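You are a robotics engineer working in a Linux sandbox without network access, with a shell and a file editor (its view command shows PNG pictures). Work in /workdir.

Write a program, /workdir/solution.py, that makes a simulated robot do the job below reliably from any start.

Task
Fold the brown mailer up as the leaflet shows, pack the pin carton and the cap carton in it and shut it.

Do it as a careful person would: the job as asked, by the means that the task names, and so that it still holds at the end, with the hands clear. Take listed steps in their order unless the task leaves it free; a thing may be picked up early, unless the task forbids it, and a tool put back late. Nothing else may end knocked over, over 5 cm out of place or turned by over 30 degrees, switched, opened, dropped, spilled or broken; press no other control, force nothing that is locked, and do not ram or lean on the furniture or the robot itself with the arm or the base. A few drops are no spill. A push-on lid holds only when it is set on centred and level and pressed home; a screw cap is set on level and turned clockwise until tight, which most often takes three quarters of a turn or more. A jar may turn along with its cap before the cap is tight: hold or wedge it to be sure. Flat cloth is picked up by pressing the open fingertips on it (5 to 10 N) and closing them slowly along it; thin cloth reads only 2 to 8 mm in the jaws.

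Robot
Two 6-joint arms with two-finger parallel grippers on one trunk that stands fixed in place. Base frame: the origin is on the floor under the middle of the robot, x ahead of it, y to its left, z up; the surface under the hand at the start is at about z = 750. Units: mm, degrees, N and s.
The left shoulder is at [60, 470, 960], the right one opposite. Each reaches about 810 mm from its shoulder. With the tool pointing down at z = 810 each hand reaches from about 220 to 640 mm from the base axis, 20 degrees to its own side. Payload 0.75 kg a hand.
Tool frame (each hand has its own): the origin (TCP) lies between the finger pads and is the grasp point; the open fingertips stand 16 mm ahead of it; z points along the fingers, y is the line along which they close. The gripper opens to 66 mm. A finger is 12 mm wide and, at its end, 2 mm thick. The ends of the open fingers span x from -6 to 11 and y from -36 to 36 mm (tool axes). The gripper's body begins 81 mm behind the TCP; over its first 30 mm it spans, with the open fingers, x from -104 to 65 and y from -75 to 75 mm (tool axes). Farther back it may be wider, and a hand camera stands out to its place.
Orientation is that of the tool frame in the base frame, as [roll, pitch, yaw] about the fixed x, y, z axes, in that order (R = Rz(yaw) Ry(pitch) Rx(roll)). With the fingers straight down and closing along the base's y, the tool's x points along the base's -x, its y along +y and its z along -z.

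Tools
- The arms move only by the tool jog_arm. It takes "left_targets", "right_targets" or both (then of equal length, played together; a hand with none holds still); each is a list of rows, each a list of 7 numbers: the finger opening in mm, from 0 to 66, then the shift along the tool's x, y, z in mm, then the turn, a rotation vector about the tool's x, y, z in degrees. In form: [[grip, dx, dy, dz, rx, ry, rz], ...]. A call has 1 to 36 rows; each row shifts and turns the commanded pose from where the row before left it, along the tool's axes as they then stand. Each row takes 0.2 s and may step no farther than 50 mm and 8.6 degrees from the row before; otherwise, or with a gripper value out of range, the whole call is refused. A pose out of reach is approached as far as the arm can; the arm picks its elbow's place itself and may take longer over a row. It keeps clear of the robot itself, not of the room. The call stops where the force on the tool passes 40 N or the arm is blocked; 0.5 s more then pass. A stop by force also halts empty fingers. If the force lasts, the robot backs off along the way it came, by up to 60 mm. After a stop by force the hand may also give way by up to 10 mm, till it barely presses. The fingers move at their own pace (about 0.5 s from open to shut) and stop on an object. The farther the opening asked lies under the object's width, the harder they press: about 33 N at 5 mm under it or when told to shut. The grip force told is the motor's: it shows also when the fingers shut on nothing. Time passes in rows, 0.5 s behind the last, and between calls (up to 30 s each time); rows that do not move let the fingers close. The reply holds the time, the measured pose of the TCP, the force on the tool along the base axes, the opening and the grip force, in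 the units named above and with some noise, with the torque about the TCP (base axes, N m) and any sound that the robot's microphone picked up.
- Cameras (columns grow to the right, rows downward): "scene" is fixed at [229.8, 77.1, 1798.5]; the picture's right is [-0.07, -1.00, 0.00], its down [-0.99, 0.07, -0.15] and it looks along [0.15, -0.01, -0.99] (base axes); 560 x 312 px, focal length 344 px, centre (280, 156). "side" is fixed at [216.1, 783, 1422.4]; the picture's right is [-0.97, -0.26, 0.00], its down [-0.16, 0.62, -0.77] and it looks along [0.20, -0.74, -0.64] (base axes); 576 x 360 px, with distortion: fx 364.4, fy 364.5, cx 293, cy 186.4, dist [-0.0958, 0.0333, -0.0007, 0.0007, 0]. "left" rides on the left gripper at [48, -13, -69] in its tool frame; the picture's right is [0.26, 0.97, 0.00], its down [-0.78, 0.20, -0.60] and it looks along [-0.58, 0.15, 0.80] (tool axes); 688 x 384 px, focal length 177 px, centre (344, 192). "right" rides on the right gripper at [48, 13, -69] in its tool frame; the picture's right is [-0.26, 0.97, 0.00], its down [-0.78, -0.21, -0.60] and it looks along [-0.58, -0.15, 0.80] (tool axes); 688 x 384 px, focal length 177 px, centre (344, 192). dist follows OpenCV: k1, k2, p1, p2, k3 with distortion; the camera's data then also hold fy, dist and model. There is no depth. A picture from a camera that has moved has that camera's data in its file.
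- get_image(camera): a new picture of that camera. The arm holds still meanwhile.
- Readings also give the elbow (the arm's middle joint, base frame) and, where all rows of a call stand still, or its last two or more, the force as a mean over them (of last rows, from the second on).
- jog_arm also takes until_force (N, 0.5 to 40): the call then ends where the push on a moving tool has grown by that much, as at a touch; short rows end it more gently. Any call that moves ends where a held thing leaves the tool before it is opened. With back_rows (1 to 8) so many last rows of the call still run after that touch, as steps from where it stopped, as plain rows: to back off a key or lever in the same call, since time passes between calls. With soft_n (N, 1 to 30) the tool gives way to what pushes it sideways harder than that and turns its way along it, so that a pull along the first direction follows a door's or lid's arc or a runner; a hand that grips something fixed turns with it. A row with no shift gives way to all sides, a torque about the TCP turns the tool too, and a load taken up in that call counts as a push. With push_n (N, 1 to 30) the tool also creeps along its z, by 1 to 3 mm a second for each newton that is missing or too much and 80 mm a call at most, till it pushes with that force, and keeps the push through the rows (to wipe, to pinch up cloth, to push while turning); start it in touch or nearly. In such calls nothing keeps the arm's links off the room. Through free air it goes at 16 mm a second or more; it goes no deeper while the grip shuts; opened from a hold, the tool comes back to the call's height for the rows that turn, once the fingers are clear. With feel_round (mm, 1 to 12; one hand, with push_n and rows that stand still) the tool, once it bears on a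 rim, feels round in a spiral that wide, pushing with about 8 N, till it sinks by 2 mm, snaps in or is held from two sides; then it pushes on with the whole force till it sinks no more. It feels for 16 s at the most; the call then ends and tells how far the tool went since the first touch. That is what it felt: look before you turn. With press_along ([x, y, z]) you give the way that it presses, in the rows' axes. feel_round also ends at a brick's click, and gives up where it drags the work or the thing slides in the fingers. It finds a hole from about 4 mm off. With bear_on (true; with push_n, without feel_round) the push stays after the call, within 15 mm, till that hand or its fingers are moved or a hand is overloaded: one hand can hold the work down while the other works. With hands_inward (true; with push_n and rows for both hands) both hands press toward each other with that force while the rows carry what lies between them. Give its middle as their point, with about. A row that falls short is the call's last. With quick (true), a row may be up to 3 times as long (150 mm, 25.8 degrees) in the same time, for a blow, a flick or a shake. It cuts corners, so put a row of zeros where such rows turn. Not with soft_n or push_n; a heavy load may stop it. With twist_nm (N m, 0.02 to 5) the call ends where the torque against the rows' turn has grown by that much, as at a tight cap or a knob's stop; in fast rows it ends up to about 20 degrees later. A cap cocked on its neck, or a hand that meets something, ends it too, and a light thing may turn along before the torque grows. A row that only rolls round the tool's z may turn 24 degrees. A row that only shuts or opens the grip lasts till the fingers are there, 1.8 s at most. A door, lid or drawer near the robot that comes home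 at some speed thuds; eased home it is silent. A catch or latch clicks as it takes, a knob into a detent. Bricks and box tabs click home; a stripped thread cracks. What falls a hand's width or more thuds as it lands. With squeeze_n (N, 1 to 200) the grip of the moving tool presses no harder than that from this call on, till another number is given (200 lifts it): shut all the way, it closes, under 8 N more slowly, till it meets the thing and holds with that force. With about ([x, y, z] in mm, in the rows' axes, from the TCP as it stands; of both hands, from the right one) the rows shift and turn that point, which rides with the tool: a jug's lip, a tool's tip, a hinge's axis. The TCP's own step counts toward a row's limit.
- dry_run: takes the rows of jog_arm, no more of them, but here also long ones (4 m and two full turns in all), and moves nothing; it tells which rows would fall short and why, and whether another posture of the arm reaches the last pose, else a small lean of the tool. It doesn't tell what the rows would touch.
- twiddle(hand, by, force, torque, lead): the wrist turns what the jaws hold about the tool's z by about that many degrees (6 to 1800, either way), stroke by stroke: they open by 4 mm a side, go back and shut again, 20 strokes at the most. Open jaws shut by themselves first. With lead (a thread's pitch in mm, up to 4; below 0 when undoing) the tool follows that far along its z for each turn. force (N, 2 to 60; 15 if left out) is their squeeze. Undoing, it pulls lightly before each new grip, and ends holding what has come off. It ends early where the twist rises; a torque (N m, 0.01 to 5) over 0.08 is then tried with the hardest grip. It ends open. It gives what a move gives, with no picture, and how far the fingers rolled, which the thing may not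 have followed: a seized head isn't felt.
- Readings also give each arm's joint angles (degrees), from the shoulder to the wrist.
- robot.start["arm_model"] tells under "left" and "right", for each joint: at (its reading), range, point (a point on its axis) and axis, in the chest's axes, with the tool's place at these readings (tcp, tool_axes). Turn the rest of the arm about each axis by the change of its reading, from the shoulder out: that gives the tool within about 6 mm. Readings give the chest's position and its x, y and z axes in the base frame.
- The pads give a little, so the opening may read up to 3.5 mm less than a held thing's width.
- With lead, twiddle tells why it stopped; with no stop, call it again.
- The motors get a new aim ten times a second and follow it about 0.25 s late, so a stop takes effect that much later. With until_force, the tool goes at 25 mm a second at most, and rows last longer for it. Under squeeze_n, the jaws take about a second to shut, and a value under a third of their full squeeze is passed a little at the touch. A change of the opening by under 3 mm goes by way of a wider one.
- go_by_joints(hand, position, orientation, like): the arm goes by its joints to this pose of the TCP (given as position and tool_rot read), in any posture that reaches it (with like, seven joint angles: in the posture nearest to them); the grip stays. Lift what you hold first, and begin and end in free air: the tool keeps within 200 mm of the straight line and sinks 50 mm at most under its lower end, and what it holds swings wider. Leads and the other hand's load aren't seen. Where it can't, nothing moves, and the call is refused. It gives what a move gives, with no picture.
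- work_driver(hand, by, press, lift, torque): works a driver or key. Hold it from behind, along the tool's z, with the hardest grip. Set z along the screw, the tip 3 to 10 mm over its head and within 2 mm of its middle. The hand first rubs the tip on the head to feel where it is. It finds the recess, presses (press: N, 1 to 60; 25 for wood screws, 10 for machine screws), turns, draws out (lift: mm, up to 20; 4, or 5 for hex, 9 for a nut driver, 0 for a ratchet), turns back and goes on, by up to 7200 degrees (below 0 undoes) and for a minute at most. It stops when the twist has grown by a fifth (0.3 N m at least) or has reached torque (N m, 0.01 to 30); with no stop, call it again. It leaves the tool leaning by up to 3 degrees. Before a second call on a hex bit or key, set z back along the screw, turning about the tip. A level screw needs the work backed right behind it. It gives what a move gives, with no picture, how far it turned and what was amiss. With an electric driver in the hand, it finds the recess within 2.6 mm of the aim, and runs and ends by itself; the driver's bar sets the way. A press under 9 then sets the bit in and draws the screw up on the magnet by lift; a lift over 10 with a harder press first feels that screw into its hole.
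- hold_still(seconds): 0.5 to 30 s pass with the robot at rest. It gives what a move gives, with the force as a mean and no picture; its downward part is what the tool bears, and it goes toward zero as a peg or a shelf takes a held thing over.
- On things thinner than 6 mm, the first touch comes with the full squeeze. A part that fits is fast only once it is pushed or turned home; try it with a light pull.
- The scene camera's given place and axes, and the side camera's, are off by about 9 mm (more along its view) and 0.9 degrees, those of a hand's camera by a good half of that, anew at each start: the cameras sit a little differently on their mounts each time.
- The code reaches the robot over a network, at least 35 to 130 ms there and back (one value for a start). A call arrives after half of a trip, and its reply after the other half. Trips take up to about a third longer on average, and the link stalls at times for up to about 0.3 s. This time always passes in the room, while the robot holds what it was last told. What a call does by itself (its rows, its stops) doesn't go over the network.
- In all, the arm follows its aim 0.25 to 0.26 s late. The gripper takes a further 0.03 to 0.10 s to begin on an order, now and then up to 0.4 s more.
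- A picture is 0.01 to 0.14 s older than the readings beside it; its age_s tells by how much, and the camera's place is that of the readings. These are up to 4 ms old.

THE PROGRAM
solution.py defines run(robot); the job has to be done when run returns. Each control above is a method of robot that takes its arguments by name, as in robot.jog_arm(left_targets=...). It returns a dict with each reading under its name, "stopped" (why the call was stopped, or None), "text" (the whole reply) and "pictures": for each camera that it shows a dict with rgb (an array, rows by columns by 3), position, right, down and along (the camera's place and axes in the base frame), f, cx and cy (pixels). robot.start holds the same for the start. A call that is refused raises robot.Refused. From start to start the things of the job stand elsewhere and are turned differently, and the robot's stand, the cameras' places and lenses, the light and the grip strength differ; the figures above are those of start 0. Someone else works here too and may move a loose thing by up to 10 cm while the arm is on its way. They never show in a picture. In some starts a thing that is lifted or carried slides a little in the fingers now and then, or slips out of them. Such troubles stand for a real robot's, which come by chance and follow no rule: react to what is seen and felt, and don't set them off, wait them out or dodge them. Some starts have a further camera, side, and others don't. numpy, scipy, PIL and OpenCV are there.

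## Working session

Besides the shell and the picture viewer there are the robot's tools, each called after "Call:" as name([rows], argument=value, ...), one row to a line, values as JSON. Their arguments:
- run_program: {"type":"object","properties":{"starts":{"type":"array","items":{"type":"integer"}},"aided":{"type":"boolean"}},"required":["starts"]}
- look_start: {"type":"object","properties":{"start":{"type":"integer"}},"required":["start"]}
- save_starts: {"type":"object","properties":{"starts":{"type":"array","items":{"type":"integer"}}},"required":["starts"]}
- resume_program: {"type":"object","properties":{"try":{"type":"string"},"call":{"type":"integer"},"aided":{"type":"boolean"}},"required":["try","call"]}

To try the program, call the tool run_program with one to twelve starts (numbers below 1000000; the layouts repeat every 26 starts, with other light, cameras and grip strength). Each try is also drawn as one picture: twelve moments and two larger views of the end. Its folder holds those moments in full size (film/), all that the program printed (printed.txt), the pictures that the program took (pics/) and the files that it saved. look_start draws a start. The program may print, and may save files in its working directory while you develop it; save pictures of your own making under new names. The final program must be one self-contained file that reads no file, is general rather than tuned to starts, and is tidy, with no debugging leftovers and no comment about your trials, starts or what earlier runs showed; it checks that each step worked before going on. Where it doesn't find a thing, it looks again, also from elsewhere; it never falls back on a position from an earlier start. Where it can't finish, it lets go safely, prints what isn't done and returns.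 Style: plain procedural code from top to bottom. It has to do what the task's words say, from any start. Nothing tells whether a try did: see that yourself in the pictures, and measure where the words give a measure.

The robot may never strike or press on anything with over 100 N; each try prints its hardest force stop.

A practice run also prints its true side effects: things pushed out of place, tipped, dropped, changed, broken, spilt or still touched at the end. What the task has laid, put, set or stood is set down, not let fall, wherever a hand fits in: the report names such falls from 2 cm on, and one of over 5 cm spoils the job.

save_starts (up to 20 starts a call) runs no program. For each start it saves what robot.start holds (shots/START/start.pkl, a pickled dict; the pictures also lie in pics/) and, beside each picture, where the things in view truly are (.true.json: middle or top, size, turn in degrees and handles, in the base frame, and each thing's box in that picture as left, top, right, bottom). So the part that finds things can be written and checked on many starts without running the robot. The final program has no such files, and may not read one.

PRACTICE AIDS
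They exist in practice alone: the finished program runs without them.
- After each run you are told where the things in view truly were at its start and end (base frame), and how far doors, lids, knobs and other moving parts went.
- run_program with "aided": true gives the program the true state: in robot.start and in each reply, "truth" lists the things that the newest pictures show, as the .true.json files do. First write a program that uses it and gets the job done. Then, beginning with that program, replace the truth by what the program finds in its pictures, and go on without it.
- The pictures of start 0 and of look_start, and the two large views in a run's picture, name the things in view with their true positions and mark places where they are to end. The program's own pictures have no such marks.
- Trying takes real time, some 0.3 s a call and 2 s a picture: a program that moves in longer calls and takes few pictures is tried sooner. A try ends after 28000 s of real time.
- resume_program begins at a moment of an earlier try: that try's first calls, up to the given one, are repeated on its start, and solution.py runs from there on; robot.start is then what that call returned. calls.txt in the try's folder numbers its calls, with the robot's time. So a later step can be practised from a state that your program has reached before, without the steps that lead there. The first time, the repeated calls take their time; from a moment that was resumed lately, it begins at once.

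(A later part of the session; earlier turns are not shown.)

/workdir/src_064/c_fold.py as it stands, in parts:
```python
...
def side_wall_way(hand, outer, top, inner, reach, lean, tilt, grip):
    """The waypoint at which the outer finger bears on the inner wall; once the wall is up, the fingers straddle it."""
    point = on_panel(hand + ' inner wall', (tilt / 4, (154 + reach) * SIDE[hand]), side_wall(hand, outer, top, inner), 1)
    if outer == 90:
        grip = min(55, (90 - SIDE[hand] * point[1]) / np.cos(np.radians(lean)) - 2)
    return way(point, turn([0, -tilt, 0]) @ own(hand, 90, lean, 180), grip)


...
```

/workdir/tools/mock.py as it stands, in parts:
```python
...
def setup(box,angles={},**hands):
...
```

```bash
cd /workdir && grep -h -E "clamp|lid pinch| pinch " runs/064_*/log.txt | grep -oE " g[0-9.]+" | sort | uniq -c | sort -k2 | head -30; W=200 ./lg 64.102 2 3 | head -50
```

```text
      1  g1.6
     15  g1.7
     13  g1.8
     11  g1.9
      1  g10.9
      1  g15.5
      1  g15.7
      1  g16.9
      1  g17.7
      1  g18.0
      1  g19.5
      8  g2.0
      4  g2.1
      3  g2.2
      2  g2.3
      1  g8.0
      1  g8.1
      1  g8.2
      1  g8.4
      1  g8.6
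57 LOC s (350.4 36.9 -25.6) sh0.96 {} [-4 -2 1 y0] 
60 LOC s (350.5 36.7 -25.6) sh0.99 {} [-4 -2 1 y0] 
63 hold l(77 107 1) e(-3.0 2.0 -1.9) F(-2 -0 10) [-4 -2 2 y0] 
66 hold r(82 -107 5) e(2.3 -2.4 2.0) F(-0 -2 14) [-4 -2 2 y0] 
67 dragged l(73 107 1) e(-6.9 2.0 -1.1) F(2 2 8) [1 1 2 y-2] 
67  r(85 -108 5) e(4.8 -3.1 2.2) F(-4 2 13) [1 1 2 y-2] 
68 dragged l(73 107 1) e(-6.8 1.9 -1.4) F(-2 1 14) [1 1 2 y-3] 
68  r(85 -108 5) e(4.9 -3.3 2.4) F(2 1 10) [1 1 2 y-3] 
73 LOC s (330.8 1.5 -2.9) sh0.98 {} [-5 0 2 y0] 
76 LOC s (331.0 1.6 -2.8) sh0.99 {} [-5 0 2 y0] 
79 hold l(167 26 0) e(-0.7 5.7 -2.1) F(-2 -1 21) [-5 0 2 y0] 
82 down r(175 -139 2) e(0.3 -2.1 1.7) F(-5 -3 5) [-5 0 2 y0] 
83 edge r(175 -124 2) e(0.0 3.4 0.5) F(3 -13 0) [-4 3 2 y0] 
84 lift r(174 -124 6) e(-1.1 0.3 -0.3) F(-0 -13 -1) [-3 4 2 y0] Rlidw=3
85 peel 13.2 r(154 -81 46) e(-21.0 26.6 6.2) F(-1 -1 2) [-3 4 2 y0] Rlidw=24
87 set r(177 -132 40) e(2.0 -0.6 -0.8) F(3 1 -2) [-3 4 2 y0] Rlidw=24
90 down r(176 -138 2) e(0.9 -1.9 1.6) F(-1 -0 4) [-3 4 2 y0] Rlidw=24
91 edge r(148 -90 6) e(-26.9 37.3 4.4) F(0 -1 -1) [-3 4 2 y0] Rlidw=38
92 lift r(149 -87 11) e(-25.6 36.0 4.7) F(1 -0 -2) [-3 4 2 y0] Rlidw=44
93 peel 17.8 r(153 -89 31) e(-22.4 17.5 -8.2) F(-1 -2 -3) [-3 4 2 y0] Rlidw=64
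95 set r(176 -130 42) e(1.5 1.2 0.6) F(2 1 -1) [-3 4 2 y0] Rlidw=34
100 clamp r(171 -82 11) e(0.5 2.3 2.9) F(0 0 -0) g2.3 [-3 4 2 y0] Rlidw=44
105 hold l(-3 146 5) e(-3.2 4.0 2.5) F(-6 4 27) [-2 3 2 y0] Rlidw=44
107 140 r(-20 -94 91) e(6.5 -6.7 0.6) F(-1 -11 7) g2.4 [-7 2 5 y-2 t2] Lbe=-3 Lfe=2 Lin=1 Lout=2 Rlidw=3 Rout=-2 Rtop=-1
109 back r(61 -191 159) e(1.5 -1.2 -1.5) F(2 2 -1) [-5 2 2 y-1] Lfe=1 Lin=1 Rlidw=10 b=72
112 LOC s+r (331.3 4.8 -4.1) sh0.97 {b=73 lid=5 Rw=11} [-5 -1 2 y0] Lfe=1 Lin=1 Rlidw=10 b=72 lid=5
114 behind r(82 -67 47) e(0.3 -1.2 1.0) F(-1 -0 -0) [-5 -1 2 y0] Lfe=1 Lin=1 Rlidw=10 b=72 lid=5
115 140 r(17 -68 38) e(1.1 -1.9 -0.9) F(3 0 0) [-30 -7 2 y-9] Lfe=1 Lin=1 Rlidw=16 b=100 lid=5
116 147 r(-4 -76 14) e(-14.7 -7.7 -17.0) F(1 -1 -1) [-50 -8 2 y-17] Lfe=1 Lin=1 Rlidw=16 b=89 lid=5
118 back r(80 -201 100) e(2.1 -1.3 -0.4) F(0 1 -1) [-51 -8 2 y-17] Lfe=1 Lin=1 Rlidw=16 b=72 lid=5
121 LOC s+r (285.9 1.3 -20.9) sh0.77 {b=73 Lbe=-10 lid=5 Rbe=-10 Rw=14} [-5 -3 2 y0] Lfe=1 Rlidw=16 b=72 lid=5
!! raise the back wall: the back wall springs back too far
121  [-5 -3 2 y0] Lfe=1 Rlidw=16 b=72 lid=5
128 LOC s (286.5 -1.5 -21.1) sh0.83 {b=72 lid=4} [-4 -2 2 y0] Rlidw=16
132 hold l(-3 145 5) e(-2.7 0.7 2.2) F(-5 -0 26) [-4 -2 2 y0] Lfe=1 b=70 lid=5
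135 LOC s+r (286.9 -1.0 -21.2) sh0.80 {b=71 Lbe=-10 lid=5 Rbe=-10 Rw=16} [-5 -3 2 y0] Lfe=1 Rlidw=16 b=70 lid=5
137 behind r(82 -69 44) e(-0.6 -2.6 -1.3) F(-1 -1 0) [-5 -3 2 y0] Lfe=1 Lin=1 Rlidw=16 b=70 lid=5
138 140 r(19 -68 40) e(2.7 -1.6 0.6) F(1 -1 2) [-6 -2 2 y0] Lfe=1 Lin=1 Rlidw=16 b=135 lid=5
139 147 r(14 -68 35) e(1.7 -0.2 3.0) F(7 2 11) [-6 -2 2 y0] Lbe=-8 Lfe=1 Lin=1 Rbe=-8 Rlidw=15 b=141 lid=5
141 back r(78 -200 99) e(0.1 -0.5 -1.6) F(1 1 -1) [-6 -3 2 y-1] Lbe=-6 Lfe=1 Lin=1 Ltop=-1 Rbe=-6 Rlidw=13 b=86
144 LOC s+r (286.2 -0.5 -21.7) sh0.79 {b=87 Lbe=-10 lid=4 Rbe=-10 Rw=13 tuck=3} [-6 -3 2 y0] Lbe=-6 Lfe=1 Lin=1 Ltop=-1 Rbe=-6 Rlidw=13 b=86 lid=6
```

```bash
cd /workdir && cat > /tmp/m5.py <<'E'
setup((378,0,0),{})
for each in ((0, 0, 9, 46, 46, 0, 0), (6, 4, 30, 44, 46, 0, 0), (25, 9, 38, 42, 46, 0, 0), (50, 12, 50, 40, 48, 0, 0),(64, 12, 62, 38, 48, 0, 55), (72, 12, 78, 36, 48, 0, 50), (90, 12, 82, 35, 35, 6, 0),(90, 12, 104, 35, 27, 14, 0), (90, 12, 125, 37, 20, 22, 0), (90, 30, 125, 37, 11, 31, 0)):
    w=side_wall_way('left',*each); print(each, w[0].round(1), w[2])
E
python3 tools/mock.py < /tmp/m5.py; for s in 7 101 20; do echo == $s; W=170 ./lg 64.$s 6 8 'L?R?[fb]e|Rw|Lw' | grep -E "over|comb|pinch|out |in |locked|click" | head -22; done
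```

```text
(0, 0, 9, 46, 46, 0, 0) [  0. 200.   6.] 0
(6, 4, 30, 44, 46, 0, 0) [  0. 189.  35.] 0
(25, 9, 38, 42, 46, 0, 0) [  0. 162.  69.] 0
(50, 12, 50, 40, 48, 0, 0) [  0. 116.  90.] 0
(64, 12, 62, 38, 48, 0, 55) [ 0. 89. 88.] 55
(72, 12, 78, 36, 48, 0, 50) [ 0. 74. 78.] 50
(90, 12, 82, 35, 35, 6, 0) [ 2. 52. 67.] 44.71683388204248
(90, 12, 104, 35, 27, 14, 0) [ 4. 54. 54.] 38.02109144941123
(90, 12, 125, 37, 20, 22, 0) [ 6. 60. 42.] 30.04139364139514
(90, 30, 125, 37, 11, 31, 0) [ 8. 67. 34.] 21.299460304533806
== 7
340 over l(4 51 71) e(3.0 -0.4 4.6) F(1 -0 1) [-4 3 1 y1] Lin=9 Lout=90 Ltop=70 b=87 f=89 lid=3
343 comb l(3 53 55) e(-0.8 -1.2 1.2) F(1 -1 1) [-4 3 1 y1] Lin=10 Lout=90 Ltop=98 b=87 f=89 lid=3
344 comb l(6 58 45) e(0.1 -1.5 3.7) F(0 2 2) [-4 3 1 y1] Lin=34 Lout=90 Ltop=99 b=87 f=89 lid=3
345 comb l(8 65 36) e(0.3 -2.1 2.7) F(-1 2 1) [-4 3 1 y1] Lin=57 Lout=90 Ltop=99 b=87 f=89 lid=3
347 pinch l(13 81 26) e(1.8 4.0 2.2) F(-3 6 6) g8.6 [-3 2 1 y0] Lin=111 Lout=90 Ltop=70 b=87 f=88 lid=3
348 out l(13 81 26) e(1.7 -1.9 2.4) F(2 -1 0) g8.8 [-3 2 2 y0] Lin=112 Lout=90 Ltop=68 b=87 f=88 lid=3
   # 349 heard: click
349 in l(11 82 26) e(0.0 -2.0 1.6) F(1 -2 -0) g9.1 [-4 2 2 y1] Lin=100 Lout=90 Ltop=80 b=87 f=89 lid=3
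350 locked l(-18 150 128) e(-2.5 0.5 -2.0) F(-0 0 -2) [-4 3 2 y1] Lin=100 Lout=90 Ltop=79 b=87 f=89 lid=3
387 over r(4 -52 72) e(2.8 -0.5 4.9) F(0 -0 3) [-3 7 1 y0] Lin=100 Lout=90 Ltop=79 Rin=39 Rlidw=16 Rout=90 Rtop=41 f=89
390 comb r(3 -52 59) e(-0.6 2.5 5.4) F(-1 -1 2) g41.7 [-3 7 1 y0] Lin=100 Lout=90 Ltop=79 Rin=39 Rlidw=16 Rout=88 Rtop=67 f=89
391 comb r(7 -58 48) e(1.7 2.1 6.1) F(-0 0 3) [-3 6 1 y0] Lin=100 Lout=90 Ltop=79 Rin=46 Rlidw=16 Rout=90 Rtop=84 f=89
395 comb r(8 -65 37) e(0.3 1.8 3.4) F(1 -0 0) [-2 7 1 y0] Lin=100 Lout=90 Ltop=79 Rin=69 Rlidw=16 Rout=90 Rtop=89 f=89
397 pinch r(12 -80 25) e(0.6 -2.8 1.5) F(-3 -5 3) g8.0 [-2 7 1 y1] Lin=100 Lout=90 Ltop=79 Rin=111 Rlidw=16 Rout=90 Rtop=70 f=89
398 out r(11 -80 26) e(0.3 2.5 1.7) F(-0 1 -1) g8.7 [-2 7 2 y1] Lin=100 Lout=90 Ltop=79 Rin=113 Rlidw=16 Rout=90 Rtop=67 f=89
399 in r(10 -82 25) e(-1.4 2.9 1.3) F(1 2 -2) g9.4 [-3 7 2 y0] Lin=100 Lout=90 Ltop=79 Rin=102 Rlidw=16 Rout=90 Rtop=78 f=89
400 out r(9 -80 26) e(-1.9 2.8 1.8) F(1 3 3) g11.2 [-3 7 2 y0] Lin=100 Lout=90 Ltop=79 Rin=115 Rlidw=16 Rout=90 Rtop=63 f=89
   # 401 heard: click
401 in r(10 -81 25) e(-0.8 3.2 1.0) F(-1 -2 -0) g10.0 [-2 7 2 y0] Lin=100 Lout=90 Ltop=79 Rin=100 Rlidw=16 Rout=90 Rtop=80 f=89
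402 locked r(-15 -150 128) e(0.3 -0.1 -1.8) F(0 2 -0) [-2 7 2 y0] Lin=100 Lout=90 Ltop=79 Rin=104 Rlidw=16 Rout=90 Rtop=75 b=83 f=89
== 101
264 over l(7 48 74) e(5.1 -3.7 6.9) F(1 -1 2) [0 1 1 y1] Lin=59 Lout=89 Ltop=22 b=83 f=89 lid=3
267 comb l(7 52 59) e(3.6 -2.5 5.5) F(-1 -0 1) [0 1 1 y1] Lin=88 Lout=88 Ltop=22 b=83 f=89 lid=3
268 comb l(9 58 45) e(3.1 -2.1 3.4) F(0 -1 0) [0 1 1 y1] Lin=118 Lout=87 Ltop=20 b=83 f=89 lid=3
269 comb l(10 63 39) e(1.8 -4.3 5.5) F(-1 -2 1) [0 1 1 y1] Lin=134 Lout=90 Ltop=19 b=83 f=89 lid=3
271 pinch l(13 78 26) e(2.2 1.0 2.5) F(-3 4 3) g10.9 [0 1 2 y1] Lin=126 Lout=90 Ltop=48 b=84 f=89 lid=3
272 out l(14 79 27) e(3.4 -3.9 3.1) F(1 -1 0) g9.1 [0 1 2 y1] Lin=122 Lout=90 Ltop=56 b=84 f=89 lid=3
273 in l(13 80 27) e(2.2 -4.0 2.7) F(1 -1 0) g9.2 [0 1 2 y1] Lin=119 Lout=90 Ltop=60 b=84 f=89 lid=3
274 out l(13 79 27) e(1.9 -4.0 2.7) F(1 -4 -1) g11.3 [0 2 2 y1] Lin=122 Lout=90 Ltop=55 b=84 f=89 lid=3
275 in l(12 81 26) e(0.8 -3.1 2.4) F(-1 2 -2) g10.0 [0 2 2 y2] Lin=119 Lout=90 Ltop=61 b=84 f=89 lid=3
276 out l(12 79 26) e(1.5 -4.3 1.9) F(-2 -1 5) g12.7 [0 2 2 y2] Lin=122 Lout=90 Ltop=52 b=84 f=89 lid=3
277 in l(12 81 26) e(0.7 -3.2 2.2) F(0 0 -1) g10.3 [0 2 2 y2] Lin=118 Lout=90 Ltop=61 b=84 f=89 lid=3
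278 locked l(-13 151 127) e(2.5 1.5 -2.7) F(0 -0 -1) [0 2 2 y2] Lin=76 Lout=52 Ltop=34 b=84 f=89 lid=3
!! roll the left side wall over: its tab did not click home
326 over l(2 52 66) e(0.6 -0.0 -0.5) F(-0 1 -1) [-2 0 2 y1] Lin=76 Llidw=1 Lout=80 Ltop=34 b=83 f=89 lid=3
329 comb l(5 55 54) e(1.1 0.4 0.2) F(-1 1 -0) [-2 0 2 y1] Lin=94 Llidw=1 Lout=79 Ltop=30 b=83 f=89 lid=3
333 comb l(4 57 44) e(-1.0 -2.5 2.2) F(-1 -1 1) [-3 0 1 y2] Lin=102 Llidw=1 Lout=86 Ltop=40 b=84 f=89 lid=3
334 comb l(5 64 36) e(-3.1 -2.8 2.0) F(-1 -1 -0) [-3 0 2 y2] Lin=117 Llidw=1 Lout=89 Ltop=46 b=84 f=89 lid=3
336 pinch l(10 78 24) e(-1.4 0.2 0.3) F(-1 2 1) g8.4 [-2 0 1 y2] Lin=121 Llidw=1 Lout=90 Ltop=58 b=84 f=89 lid=3
337 out l(9 78 25) e(-2.3 -4.8 1.1) F(3 -4 -1) g8.9 [-3 0 2 y2] Lin=121 Llidw=1 Lout=90 Ltop=59 b=84 f=89 lid=3
338 in l(7 79 25) e(-3.5 -5.4 1.3) F(1 -1 -0) g9.0 [-2 1 2 y2] Lin=118 Llidw=1 Lout=90 Ltop=61 b=84 f=89 lid=3
339 out l(8 77 25) e(-2.9 -5.6 0.6) F(1 -6 1) g11.7 [-2 1 2 y2] Lin=122 Llidw=1 Lout=90 Ltop=54 b=84 f=89 lid=3
340 in l(7 80 25) e(-3.5 -4.9 1.0) F(-1 -1 -2) g9.9 [-2 1 2 y2] Lin=118 Llidw=1 Lout=90 Ltop=61 b=84 f=89 lid=3
== 20
256 over l(3 51 74) e(1.8 -0.7 7.3) F(0 1 2) [-7 -2 1 y1] Lin=34 Lout=90 Ltop=47 b=86 f=89 lid=3
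259 comb l(4 53 59) e(0.9 -1.6 5.4) F(1 -1 1) [-7 -2 1 y1] Lin=33 Lout=89 Ltop=77 b=86 f=89 lid=3
260 comb l(5 58 47) e(-0.8 -1.9 5.9) F(-2 1 1) [-7 -2 1 y1] Lin=36 Lout=88 Ltop=98 b=86 f=89 lid=3
261 comb l(7 66 39) e(-0.6 -0.9 5.7) F(-1 2 0) [-7 -2 1 y1] Lin=60 Lout=90 Ltop=98 b=86 f=89 lid=3
263 pinch l(10 78 28) e(-0.8 0.8 4.4) F(-1 5 4) g15.5 [-7 -2 1 y1] Lin=94 Lout=90 Ltop=75 b=86 f=89 lid=3
264 out l(11 82 28) e(-0.4 -1.2 4.5) F(1 -1 2) g9.2 [-6 -2 1 y1] Lin=110 Lout=90 Ltop=70 b=86 f=89 lid=3
   # 265 heard: click
265 in l(11 82 28) e(-0.3 -2.2 4.0) F(1 -1 1) g8.8 [-6 -2 2 y1] Lin=99 Lout=90 Ltop=82 b=86 f=89 lid=3
266 locked l(-17 148 132) e(-1.9 -1.9 1.5) F(1 -2 1) [-6 -2 2 y1] Lin=102 Lout=90 Ltop=78 b=86 f=89 lid=3
303 over r(5 -53 71) e(3.1 -0.8 3.9) F(1 -0 2) [-6 3 1 y-1] Lin=101 Lout=90 Ltop=78 Rin=33 Rlidw=10 Rout=90 Rtop=50 f=89
306 comb r(5 -54 58) e(1.3 0.3 3.9) F(-1 -0 3) [-6 3 1 y-1] Lin=101 Lout=90 Ltop=78 Rin=36 Rlidw=10 Rout=88 Rtop=74 f=89
307 comb r(7 -59 46) e(1.4 1.1 4.5) F(-1 0 2) [-6 3 1 y-1] Lin=101 Lout=90 Ltop=78 Rin=37 Rlidw=10 Rout=88 Rtop=97 f=89
308 comb r(9 -65 38) e(0.9 1.7 4.2) F(-0 -0 2) [-6 3 1 y-1] Lin=101 Lout=90 Ltop=78 Rin=59 Rlidw=10 Rout=89 Rtop=98 f=89
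310 pinch r(11 -76 27) e(-0.4 1.8 3.1) F(-3 -4 6) g19.5 [-6 3 1 y-1] Lin=101 Lout=90 Ltop=78 Rin=76 Rlidw=10 Rout=90 Rtop=87 b=86 f=89
311 out r(12 -81 28) e(0.8 1.9 3.9) F(-1 3 4) g8.6 [-5 4 1 y-1] Lin=101 Lout=90 Ltop=78 Rin=113 Rlidw=10 Rout=90 Rtop=67 f=88
312 in r(12 -82 27) e(0.8 2.9 3.1) F(0 0 1) g9.2 [-5 3 2 y-1] Lin=101 Lout=90 Ltop=78 Rin=102 Rlidw=10 Rout=90 Rtop=79 b=86 f=88
313 out r(12 -81 28) e(0.6 2.4 4.2) F(1 4 5) g10.9 [-5 3 2 y-1] Lin=101 Lout=90 Ltop=78 Rin=114 Rlidw=10 Rout=90 Rtop=64 f=88
   # 314 heard: click
314 in r(11 -82 27) e(0.4 2.1 2.5) F(-1 -1 -1) g9.7 [-5 3 2 y-1] Lin=101 Lout=90 Ltop=78 Rin=96 Rlidw=10 Rout=90 Rtop=84 b=86 f=89
315 locked r(-15 -151 128) e(-0.0 -0.6 -2.3) F(0 1 -2) [-5 3 1 y-1] Lin=101 Lout=90 Ltop=78 Rin=102 Rlidw=10 Rout=90 Rtop=77 b=86 f=89
```

```bash
cd /workdir && for d in runs/064_start* runs/062_start*; do echo -n "${d#runs/} "; grep -E "^[0-9]+ (147|back|prop|nudged|over|in|(left|right) (back|front) ear) |click" $d/log.txt | sed -E 's/^[0-9]+ (147|back|prop|nudged|over|in|left back|right back|left front|right front) .* b=([0-9]+).*/\1:\2/; s/.*click.*/CLICK/; s/left /L/; s/right /R/' | cut -c1-14 | tr '\n' ' '; echo; done
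```

```text
064_start10 back:70 147:142 back:86 
064_start101 back:71 147:140 back:84 Rback:76 Rfront:76 prop:92 nudged:84 Lback:77 Lfront:77 prop:92 nudged:84 over:83 in:84 in:84 in:84 CLICK prop:92 nudged:84 over:83 in:84 in:84 in:84 CLICK prop:92 nudged:84 over:83 in:84 in:84 in:84 CLICK 
064_start102 back:72 147:89 back:72 147:141 back:86 Rback:76 Rfront:76 prop:92 nudged:86 Lback:79 Lfront:79 prop:92 nudged:86 over:83 CLICK in:84 prop:86 nudged:86 375 over r(24  prop:82 nudged:82 425 over r(23  434 in r(8 -78 436 in r(8 -78 CLICK 438 in r(8 -78 
064_start106 113 back r(61  167 back r(62  205 back r(61  
064_start109 back:76 147:142 back:87 
064_start116 back:71 147:141 back:87 
064_start119 109 back r(59  back:73 147:142 back:86 
064_start13 back:75 147:142 back:87 Rback:78 Rfront:78 prop:93 nudged:88 Lback:80 Lfront:80 prop:93 nudged:88 over:86 CLICK in:86 prop:87 nudged:87 369 over r(25  
064_start17 back:75 147:141 back:86 
064_start20 back:74 147:142 back:87 Rback:77 Rfront:77 prop:93 nudged:87 Lback:77 Lfront:77 prop:93 nudged:87 over:86 CLICK in:86 303 over r(5 - in:86 CLICK in:86 
064_start22 back:74 147:141 back:86 prop:91 nudged:86 Rback:78 Rfront:78 prop:93 nudged:86 Lback:78 Lfront:78 prop:93 nudged:86 over:85 in:86 CLICK in:86 prop:88 nudged:88 375 over r(28  prop:82 nudged:82 425 over r(6 - 436 in r(12 -8 CLICK 438 in r(12 -8 
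064_start7 back:72 147:142 back:88 Rback:80 Rfront:80 prop:93 nudged:88 Lback:80 Lfront:80 prop:93 nudged:88 over:87 CLICK in:87 387 over r(4 - 399 in r(10 -8 CLICK 401 in r(10 -8 
062_start1 back:72 147:141 back:87 Rback:77 Rfront:77 Lback:77 Lfront:77 prop:93 nudged:87 over:86 CLICK in:86 301 over r(4 - 310 in r(9 -82 CLICK in:83 
062_start10 back:74 147:141 back:86 
062_start13 
062_start17 back:76 147:142 back:86 Rback:77 Rfront:77 Lback:75 Lfront:75 prop:93 nudged:86 over:86 CLICK in:86 prop:87 nudged:87 325 over r(12  334 in r(11 -7 CLICK 336 in r(11 -8 CLICK prop:82 nudged:82 383 over r(4 - 392 in r(9 -78 CLICK 394 in r(9 -78 CLICK 
062_start20 back:74 147:142 back:86 Rback:75 Rfront:75 Lback:76 Lfront:76 prop:93 nudged:87 over:86 in:86 CLICK in:86 321 over r(6 - CLICK 330 in r(11 -8 
062_start22 back:72 147:142 back:87 Rback:77 Rfront:77 Lback:78 Lfront:78 prop:93 nudged:87 over:86 in:86 CLICK in:86 prop:87 nudged:87 299 over r(8 - 308 in r(11 -8 CLICK 310 in r(11 -8 
062_start3 back:74 147:142 back:86 Rback:76 Rfront:76 Lback:77 Lfront:77 prop:93 nudged:87 over:85 CLICK in:86 318 over r(5 - 327 in r(11 -8 CLICK 329 in r(11 -8 
062_start7 back:72 147:142 back:86 
```

```bash
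cd /workdir && for s in 7 13 20 101 102 22; do grep -E "^[0-9]+ (140|147|front) r" runs/064_start$s/log.txt | tail -4| cut -c1-170; echo; done; sed -n 1,60p tools/clear.py | head -40
```

```text
182 140 r(0 9 21) e(14.2 -15.4 -8.5) F(-0 -0 -1) [-3 5 1 y0] Lbe=-11 Lfe=1 Rbe=-11 Rlidw=13 b=86 lid=3
184 front r(-82 -149 137) e(-1.7 0.7 -3.0) F(-1 0 -2) [-3 5 1 y0] Lbe=-11 Lfe=1 Rlidw=13 b=86 lid=3
238 140 r(-13 26 32) e(0.5 2.4 2.8) F(-3 2 5) [-2 6 1 y1] Lbe=-11 Lfe=-8 Rfe=-8 Rlidw=13 b=85 f=139 lid=3
240 front r(-82 -149 140) e(-1.7 1.4 -0.3) F(1 1 -0) [-2 6 1 y1] Lbe=-11 Lfe=-1 Rfe=-1 Rlidw=13 b=85 f=82 lid=3

174 140 r(-0 7 20) e(13.7 -16.6 -9.1) F(1 1 -1) [-3 2 1 y0] Lbe=-12 Rbe=-12 Rlidw=13 b=85 f=1 lid=1
176 front r(-80 -151 139) e(-0.2 -0.7 -1.0) F(-1 -0 -1) [-3 2 1 y0] Lbe=-12 Rlidw=13 b=85 f=1 lid=1
212 140 r(-16 24 31) e(-2.2 0.2 1.8) F(-6 -1 6) [-3 1 1 y0] Lbe=-12 Lfe=-13 Rbe=-12 Rfe=-13 b=85 f=141 lid=1
214 front r(-80 -149 140) e(-0.2 0.5 0.5) F(1 1 -0) [-2 1 1 y0] Lbe=-12 Lfe=-1 Rfe=-1 Rlidw=13 b=85 f=84

95 140 r(19 -68 40) e(2.7 -1.9 1.3) F(1 -1 1) [-8 -1 2 y0] Lfe=1 Ltop=2 Rlidw=10 b=134 lid=2
96 147 r(13 -69 35) e(0.7 -0.6 2.2) F(5 2 9) [-8 -1 2 y0] Lbe=-9 Lfe=1 Ltop=2 Rbe=-9 Rlidw=10 b=142 lid=2
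154 140 r(-15 27 33) e(-1.0 2.7 3.6) F(-4 0 7) [-5 0 1 y1] Lbe=-10 Lfe=-10 Rfe=-10 Rlidw=10 b=84 f=140 lid=3
156 front r(-81 -149 140) e(-0.8 0.9 -0.1) F(0 2 -0) [-5 0 1 y1] Lbe=-10 Rlidw=10 b=84 f=83 lid=3

103 140 r(21 -66 42) e(4.6 -0.4 2.5) F(3 2 2) [-6 3 2 y-1] Lfe=1 Lin=2 Rlidw=15 b=127 lid=3
104 147 r(11 -66 33) e(-3.2 0.7 -1.3) F(5 3 9) [-6 3 2 y-1] Lbe=-6 Lfe=1 Lin=2 Rbe=-6 Rlidw=15 b=140 lid=3
162 140 r(-13 27 34) e(1.4 3.3 4.8) F(-4 3 6) [0 4 1 y2] Lfe=-8 Lin=1 Rfe=-8 Rlidw=15 b=82 f=139 lid=4
164 front r(-80 -147 141) e(-0.1 2.8 0.6) F(1 2 -1) [0 4 1 y2] Lin=1 Rlidw=15 b=82 f=83 lid=4

138 140 r(19 -68 40) e(2.7 -1.6 0.6) F(1 -1 2) [-6 -2 2 y0] Lfe=1 Lin=1 Rlidw=16 b=135 lid=5
139 147 r(14 -68 35) e(1.7 -0.2 3.0) F(7 2 11) [-6 -2 2 y0] Lbe=-8 Lfe=1 Lin=1 Rbe=-8 Rlidw=15 b=141 lid=5
197 140 r(-17 26 31) e(-2.7 2.1 1.6) F(-6 -1 8) [-4 0 1 y0] Lbe=-6 Lfe=-16 Lin=1 Rbe=-6 Rfe=-16 b=83 f=142 lid=6
199 front r(-79 -150 138) e(1.0 -0.4 -2.1) F(1 1 -0) [-4 0 1 y0] Lbe=-6 Lfe=-6 Lin=1 Rfe=-6 Rlidw=13 b=83 f=84 lid=6

169 140 r(1 7 24) e(14.6 -16.8 -6.1) F(0 0 -1) [4 0 1 y0] Lbe=-8 Ltop=1 Rbe=-8 Rlidw=15 b=83 f=1 lid=2
171 front r(-81 -151 137) e(-0.6 -1.2 -3.1) F(-1 0 -1) [4 0 1 y0] Lbe=-8 Rlidw=15 b=83 f=1 lid=2
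214 140 r(-14 24 31) e(-0.4 -0.0 1.7) F(-5 -1 7) [4 0 1 y1] Lbe=-8 Lfe=-15 Rbe=-8 Rfe=-15 b=81 f=142 lid=2
216 front r(-82 -149 138) e(-1.8 0.7 -2.1) F(1 0 -1) [5 0 1 y1] Lbe=-8 Lfe=-6 Rfe=-6 Rlidw=15 b=81 f=84 lid=2

exec(open('/workdir/src/a_core.py').read()); exec(open('/workdir/src/b_see.py').read())
np.set_printoptions(suppress=True,precision=0,linewidth=150)
def boxpts(x,y,z,st=6):
    g=[np.linspace(a,b,max(2,int(abs(b-a)/st)+1)) for a,b in(x,y,z)]; return np.stack(np.meshgrid(*g),-1).reshape(-1,3)
def body(g):
    B={}
    for s in(1,-1):
        P=np.vstack([boxpts((np.interp(z,[-52,16],[-25,0]),np.interp(z,[-52,-35,16],[28,20,9])),(s*(g/2+np.interp(z,[-50,16],[6,0])),s*(g/2+np.interp(z,[-55,-20,16],[27,17,2]))),(z,z),4) for z in range(-72,17,4)])
        B['f%+d'%s]=P[P[:,2]<-4]; B['t%+d'%s]=P[P[:,2]>=-4]
    B['rail']=boxpts((-20,22),(-76,76),(-102,-72)); B['cam']=boxpts((22,65),(-22,22),(-92,-72)); B['dummy']=boxpts((-110,-62),(-22,22),(-138,-93))
    B['motor']=boxpts((-62,28),(-32,32),(-160,-100),10)
    return B
def plate_dist(P,outline):
    o=np.array(outline,float); a=o; b=np.roll(o,-1,0); d=b-a; q=P[:,None,:2]-a
    t=np.clip((q*d).sum(-1)/(d*d).sum(-1),0,1); e=np.linalg.norm(q-t[...,None]*d,axis=-1).min(1)
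    cr=((a[:,1]>P[:,None,1])!=(b[:,1]>P[:,None,1]))&(P[:,None,0]<a[:,0]+d[:,0]*(P[:,None,1]-a[:,1])/np.where(d[:,1]==0,1e-9,d[:,1]))
    return np.hypot(np.where(cr.sum(1)%2,0,e),np.maximum(np.abs(P[:,2]-1.3)-1.3,0))
def A(**k):
    n={'f':'front wall','b':'back wall','lid':'lid','tuck':'tuck flap'}; o={}
    for s in('left','right'):
        for a,b in dict(w='wing',be='back ear',fe='front ear',out='outer wall',top='wall top',inn='inner wall').items(): n[s[0].upper()+a]=s+' '+b
    for a,v in k.items():
        for t in([a] if a in n else['L'+a,'R'+a]): o[n[t]]=v
    return o
def placed(point,R,grip,finger): 
    p=np.array(point,float)-R@fingertip(finger,grip); return p,{k:v@R.T+p for k,v in body(grip).items()}
def check(tag,hand,point,R,grip=0,finger=0,ang={},other=None,xs=((345,0,0),(357,0,0)),lim=10):
    p,B=placed(point,R,grip,finger); s=tag+' '
    for bx in xs:
        STATE['box']=np.array(bx,float); q=inverse(hand,to_base(p),box_axes()@R); s+=('' if comfortable(q) else 'BAD')+str(q[1:])
    poses=panel_poses(ang); hits=[]
    for k,P in B.items():
        act=k[0]=='t' and (finger==0 or int(k[1:])==finger)
        if P[:,2].min()<lim and not act: hits.append('%s/table %d'%(k,P[:,2].min()))
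        W=P@turn([0,0,xs[0][2]]).T+[xs[0][0],0,0]; d=np.hypot(np.maximum(W[:,0]-190,0),np.maximum(W[:,2]-105,0)).min()
        if d<lim+10: hits.append('%s/robot %d'%(k,d))
        for n,o in OUTLINES.items():
            if poses[n][0][2,2]>.999 and abs(poses[n][1][2])<1: continue
            d=plate_dist((P-poses[n][1])@poses[n][0],o).min()
            if d<lim and not (act and d>2): hits.append('%s/%s %d'%(k,n.replace('left ','L').replace('right ','R'),d))
```

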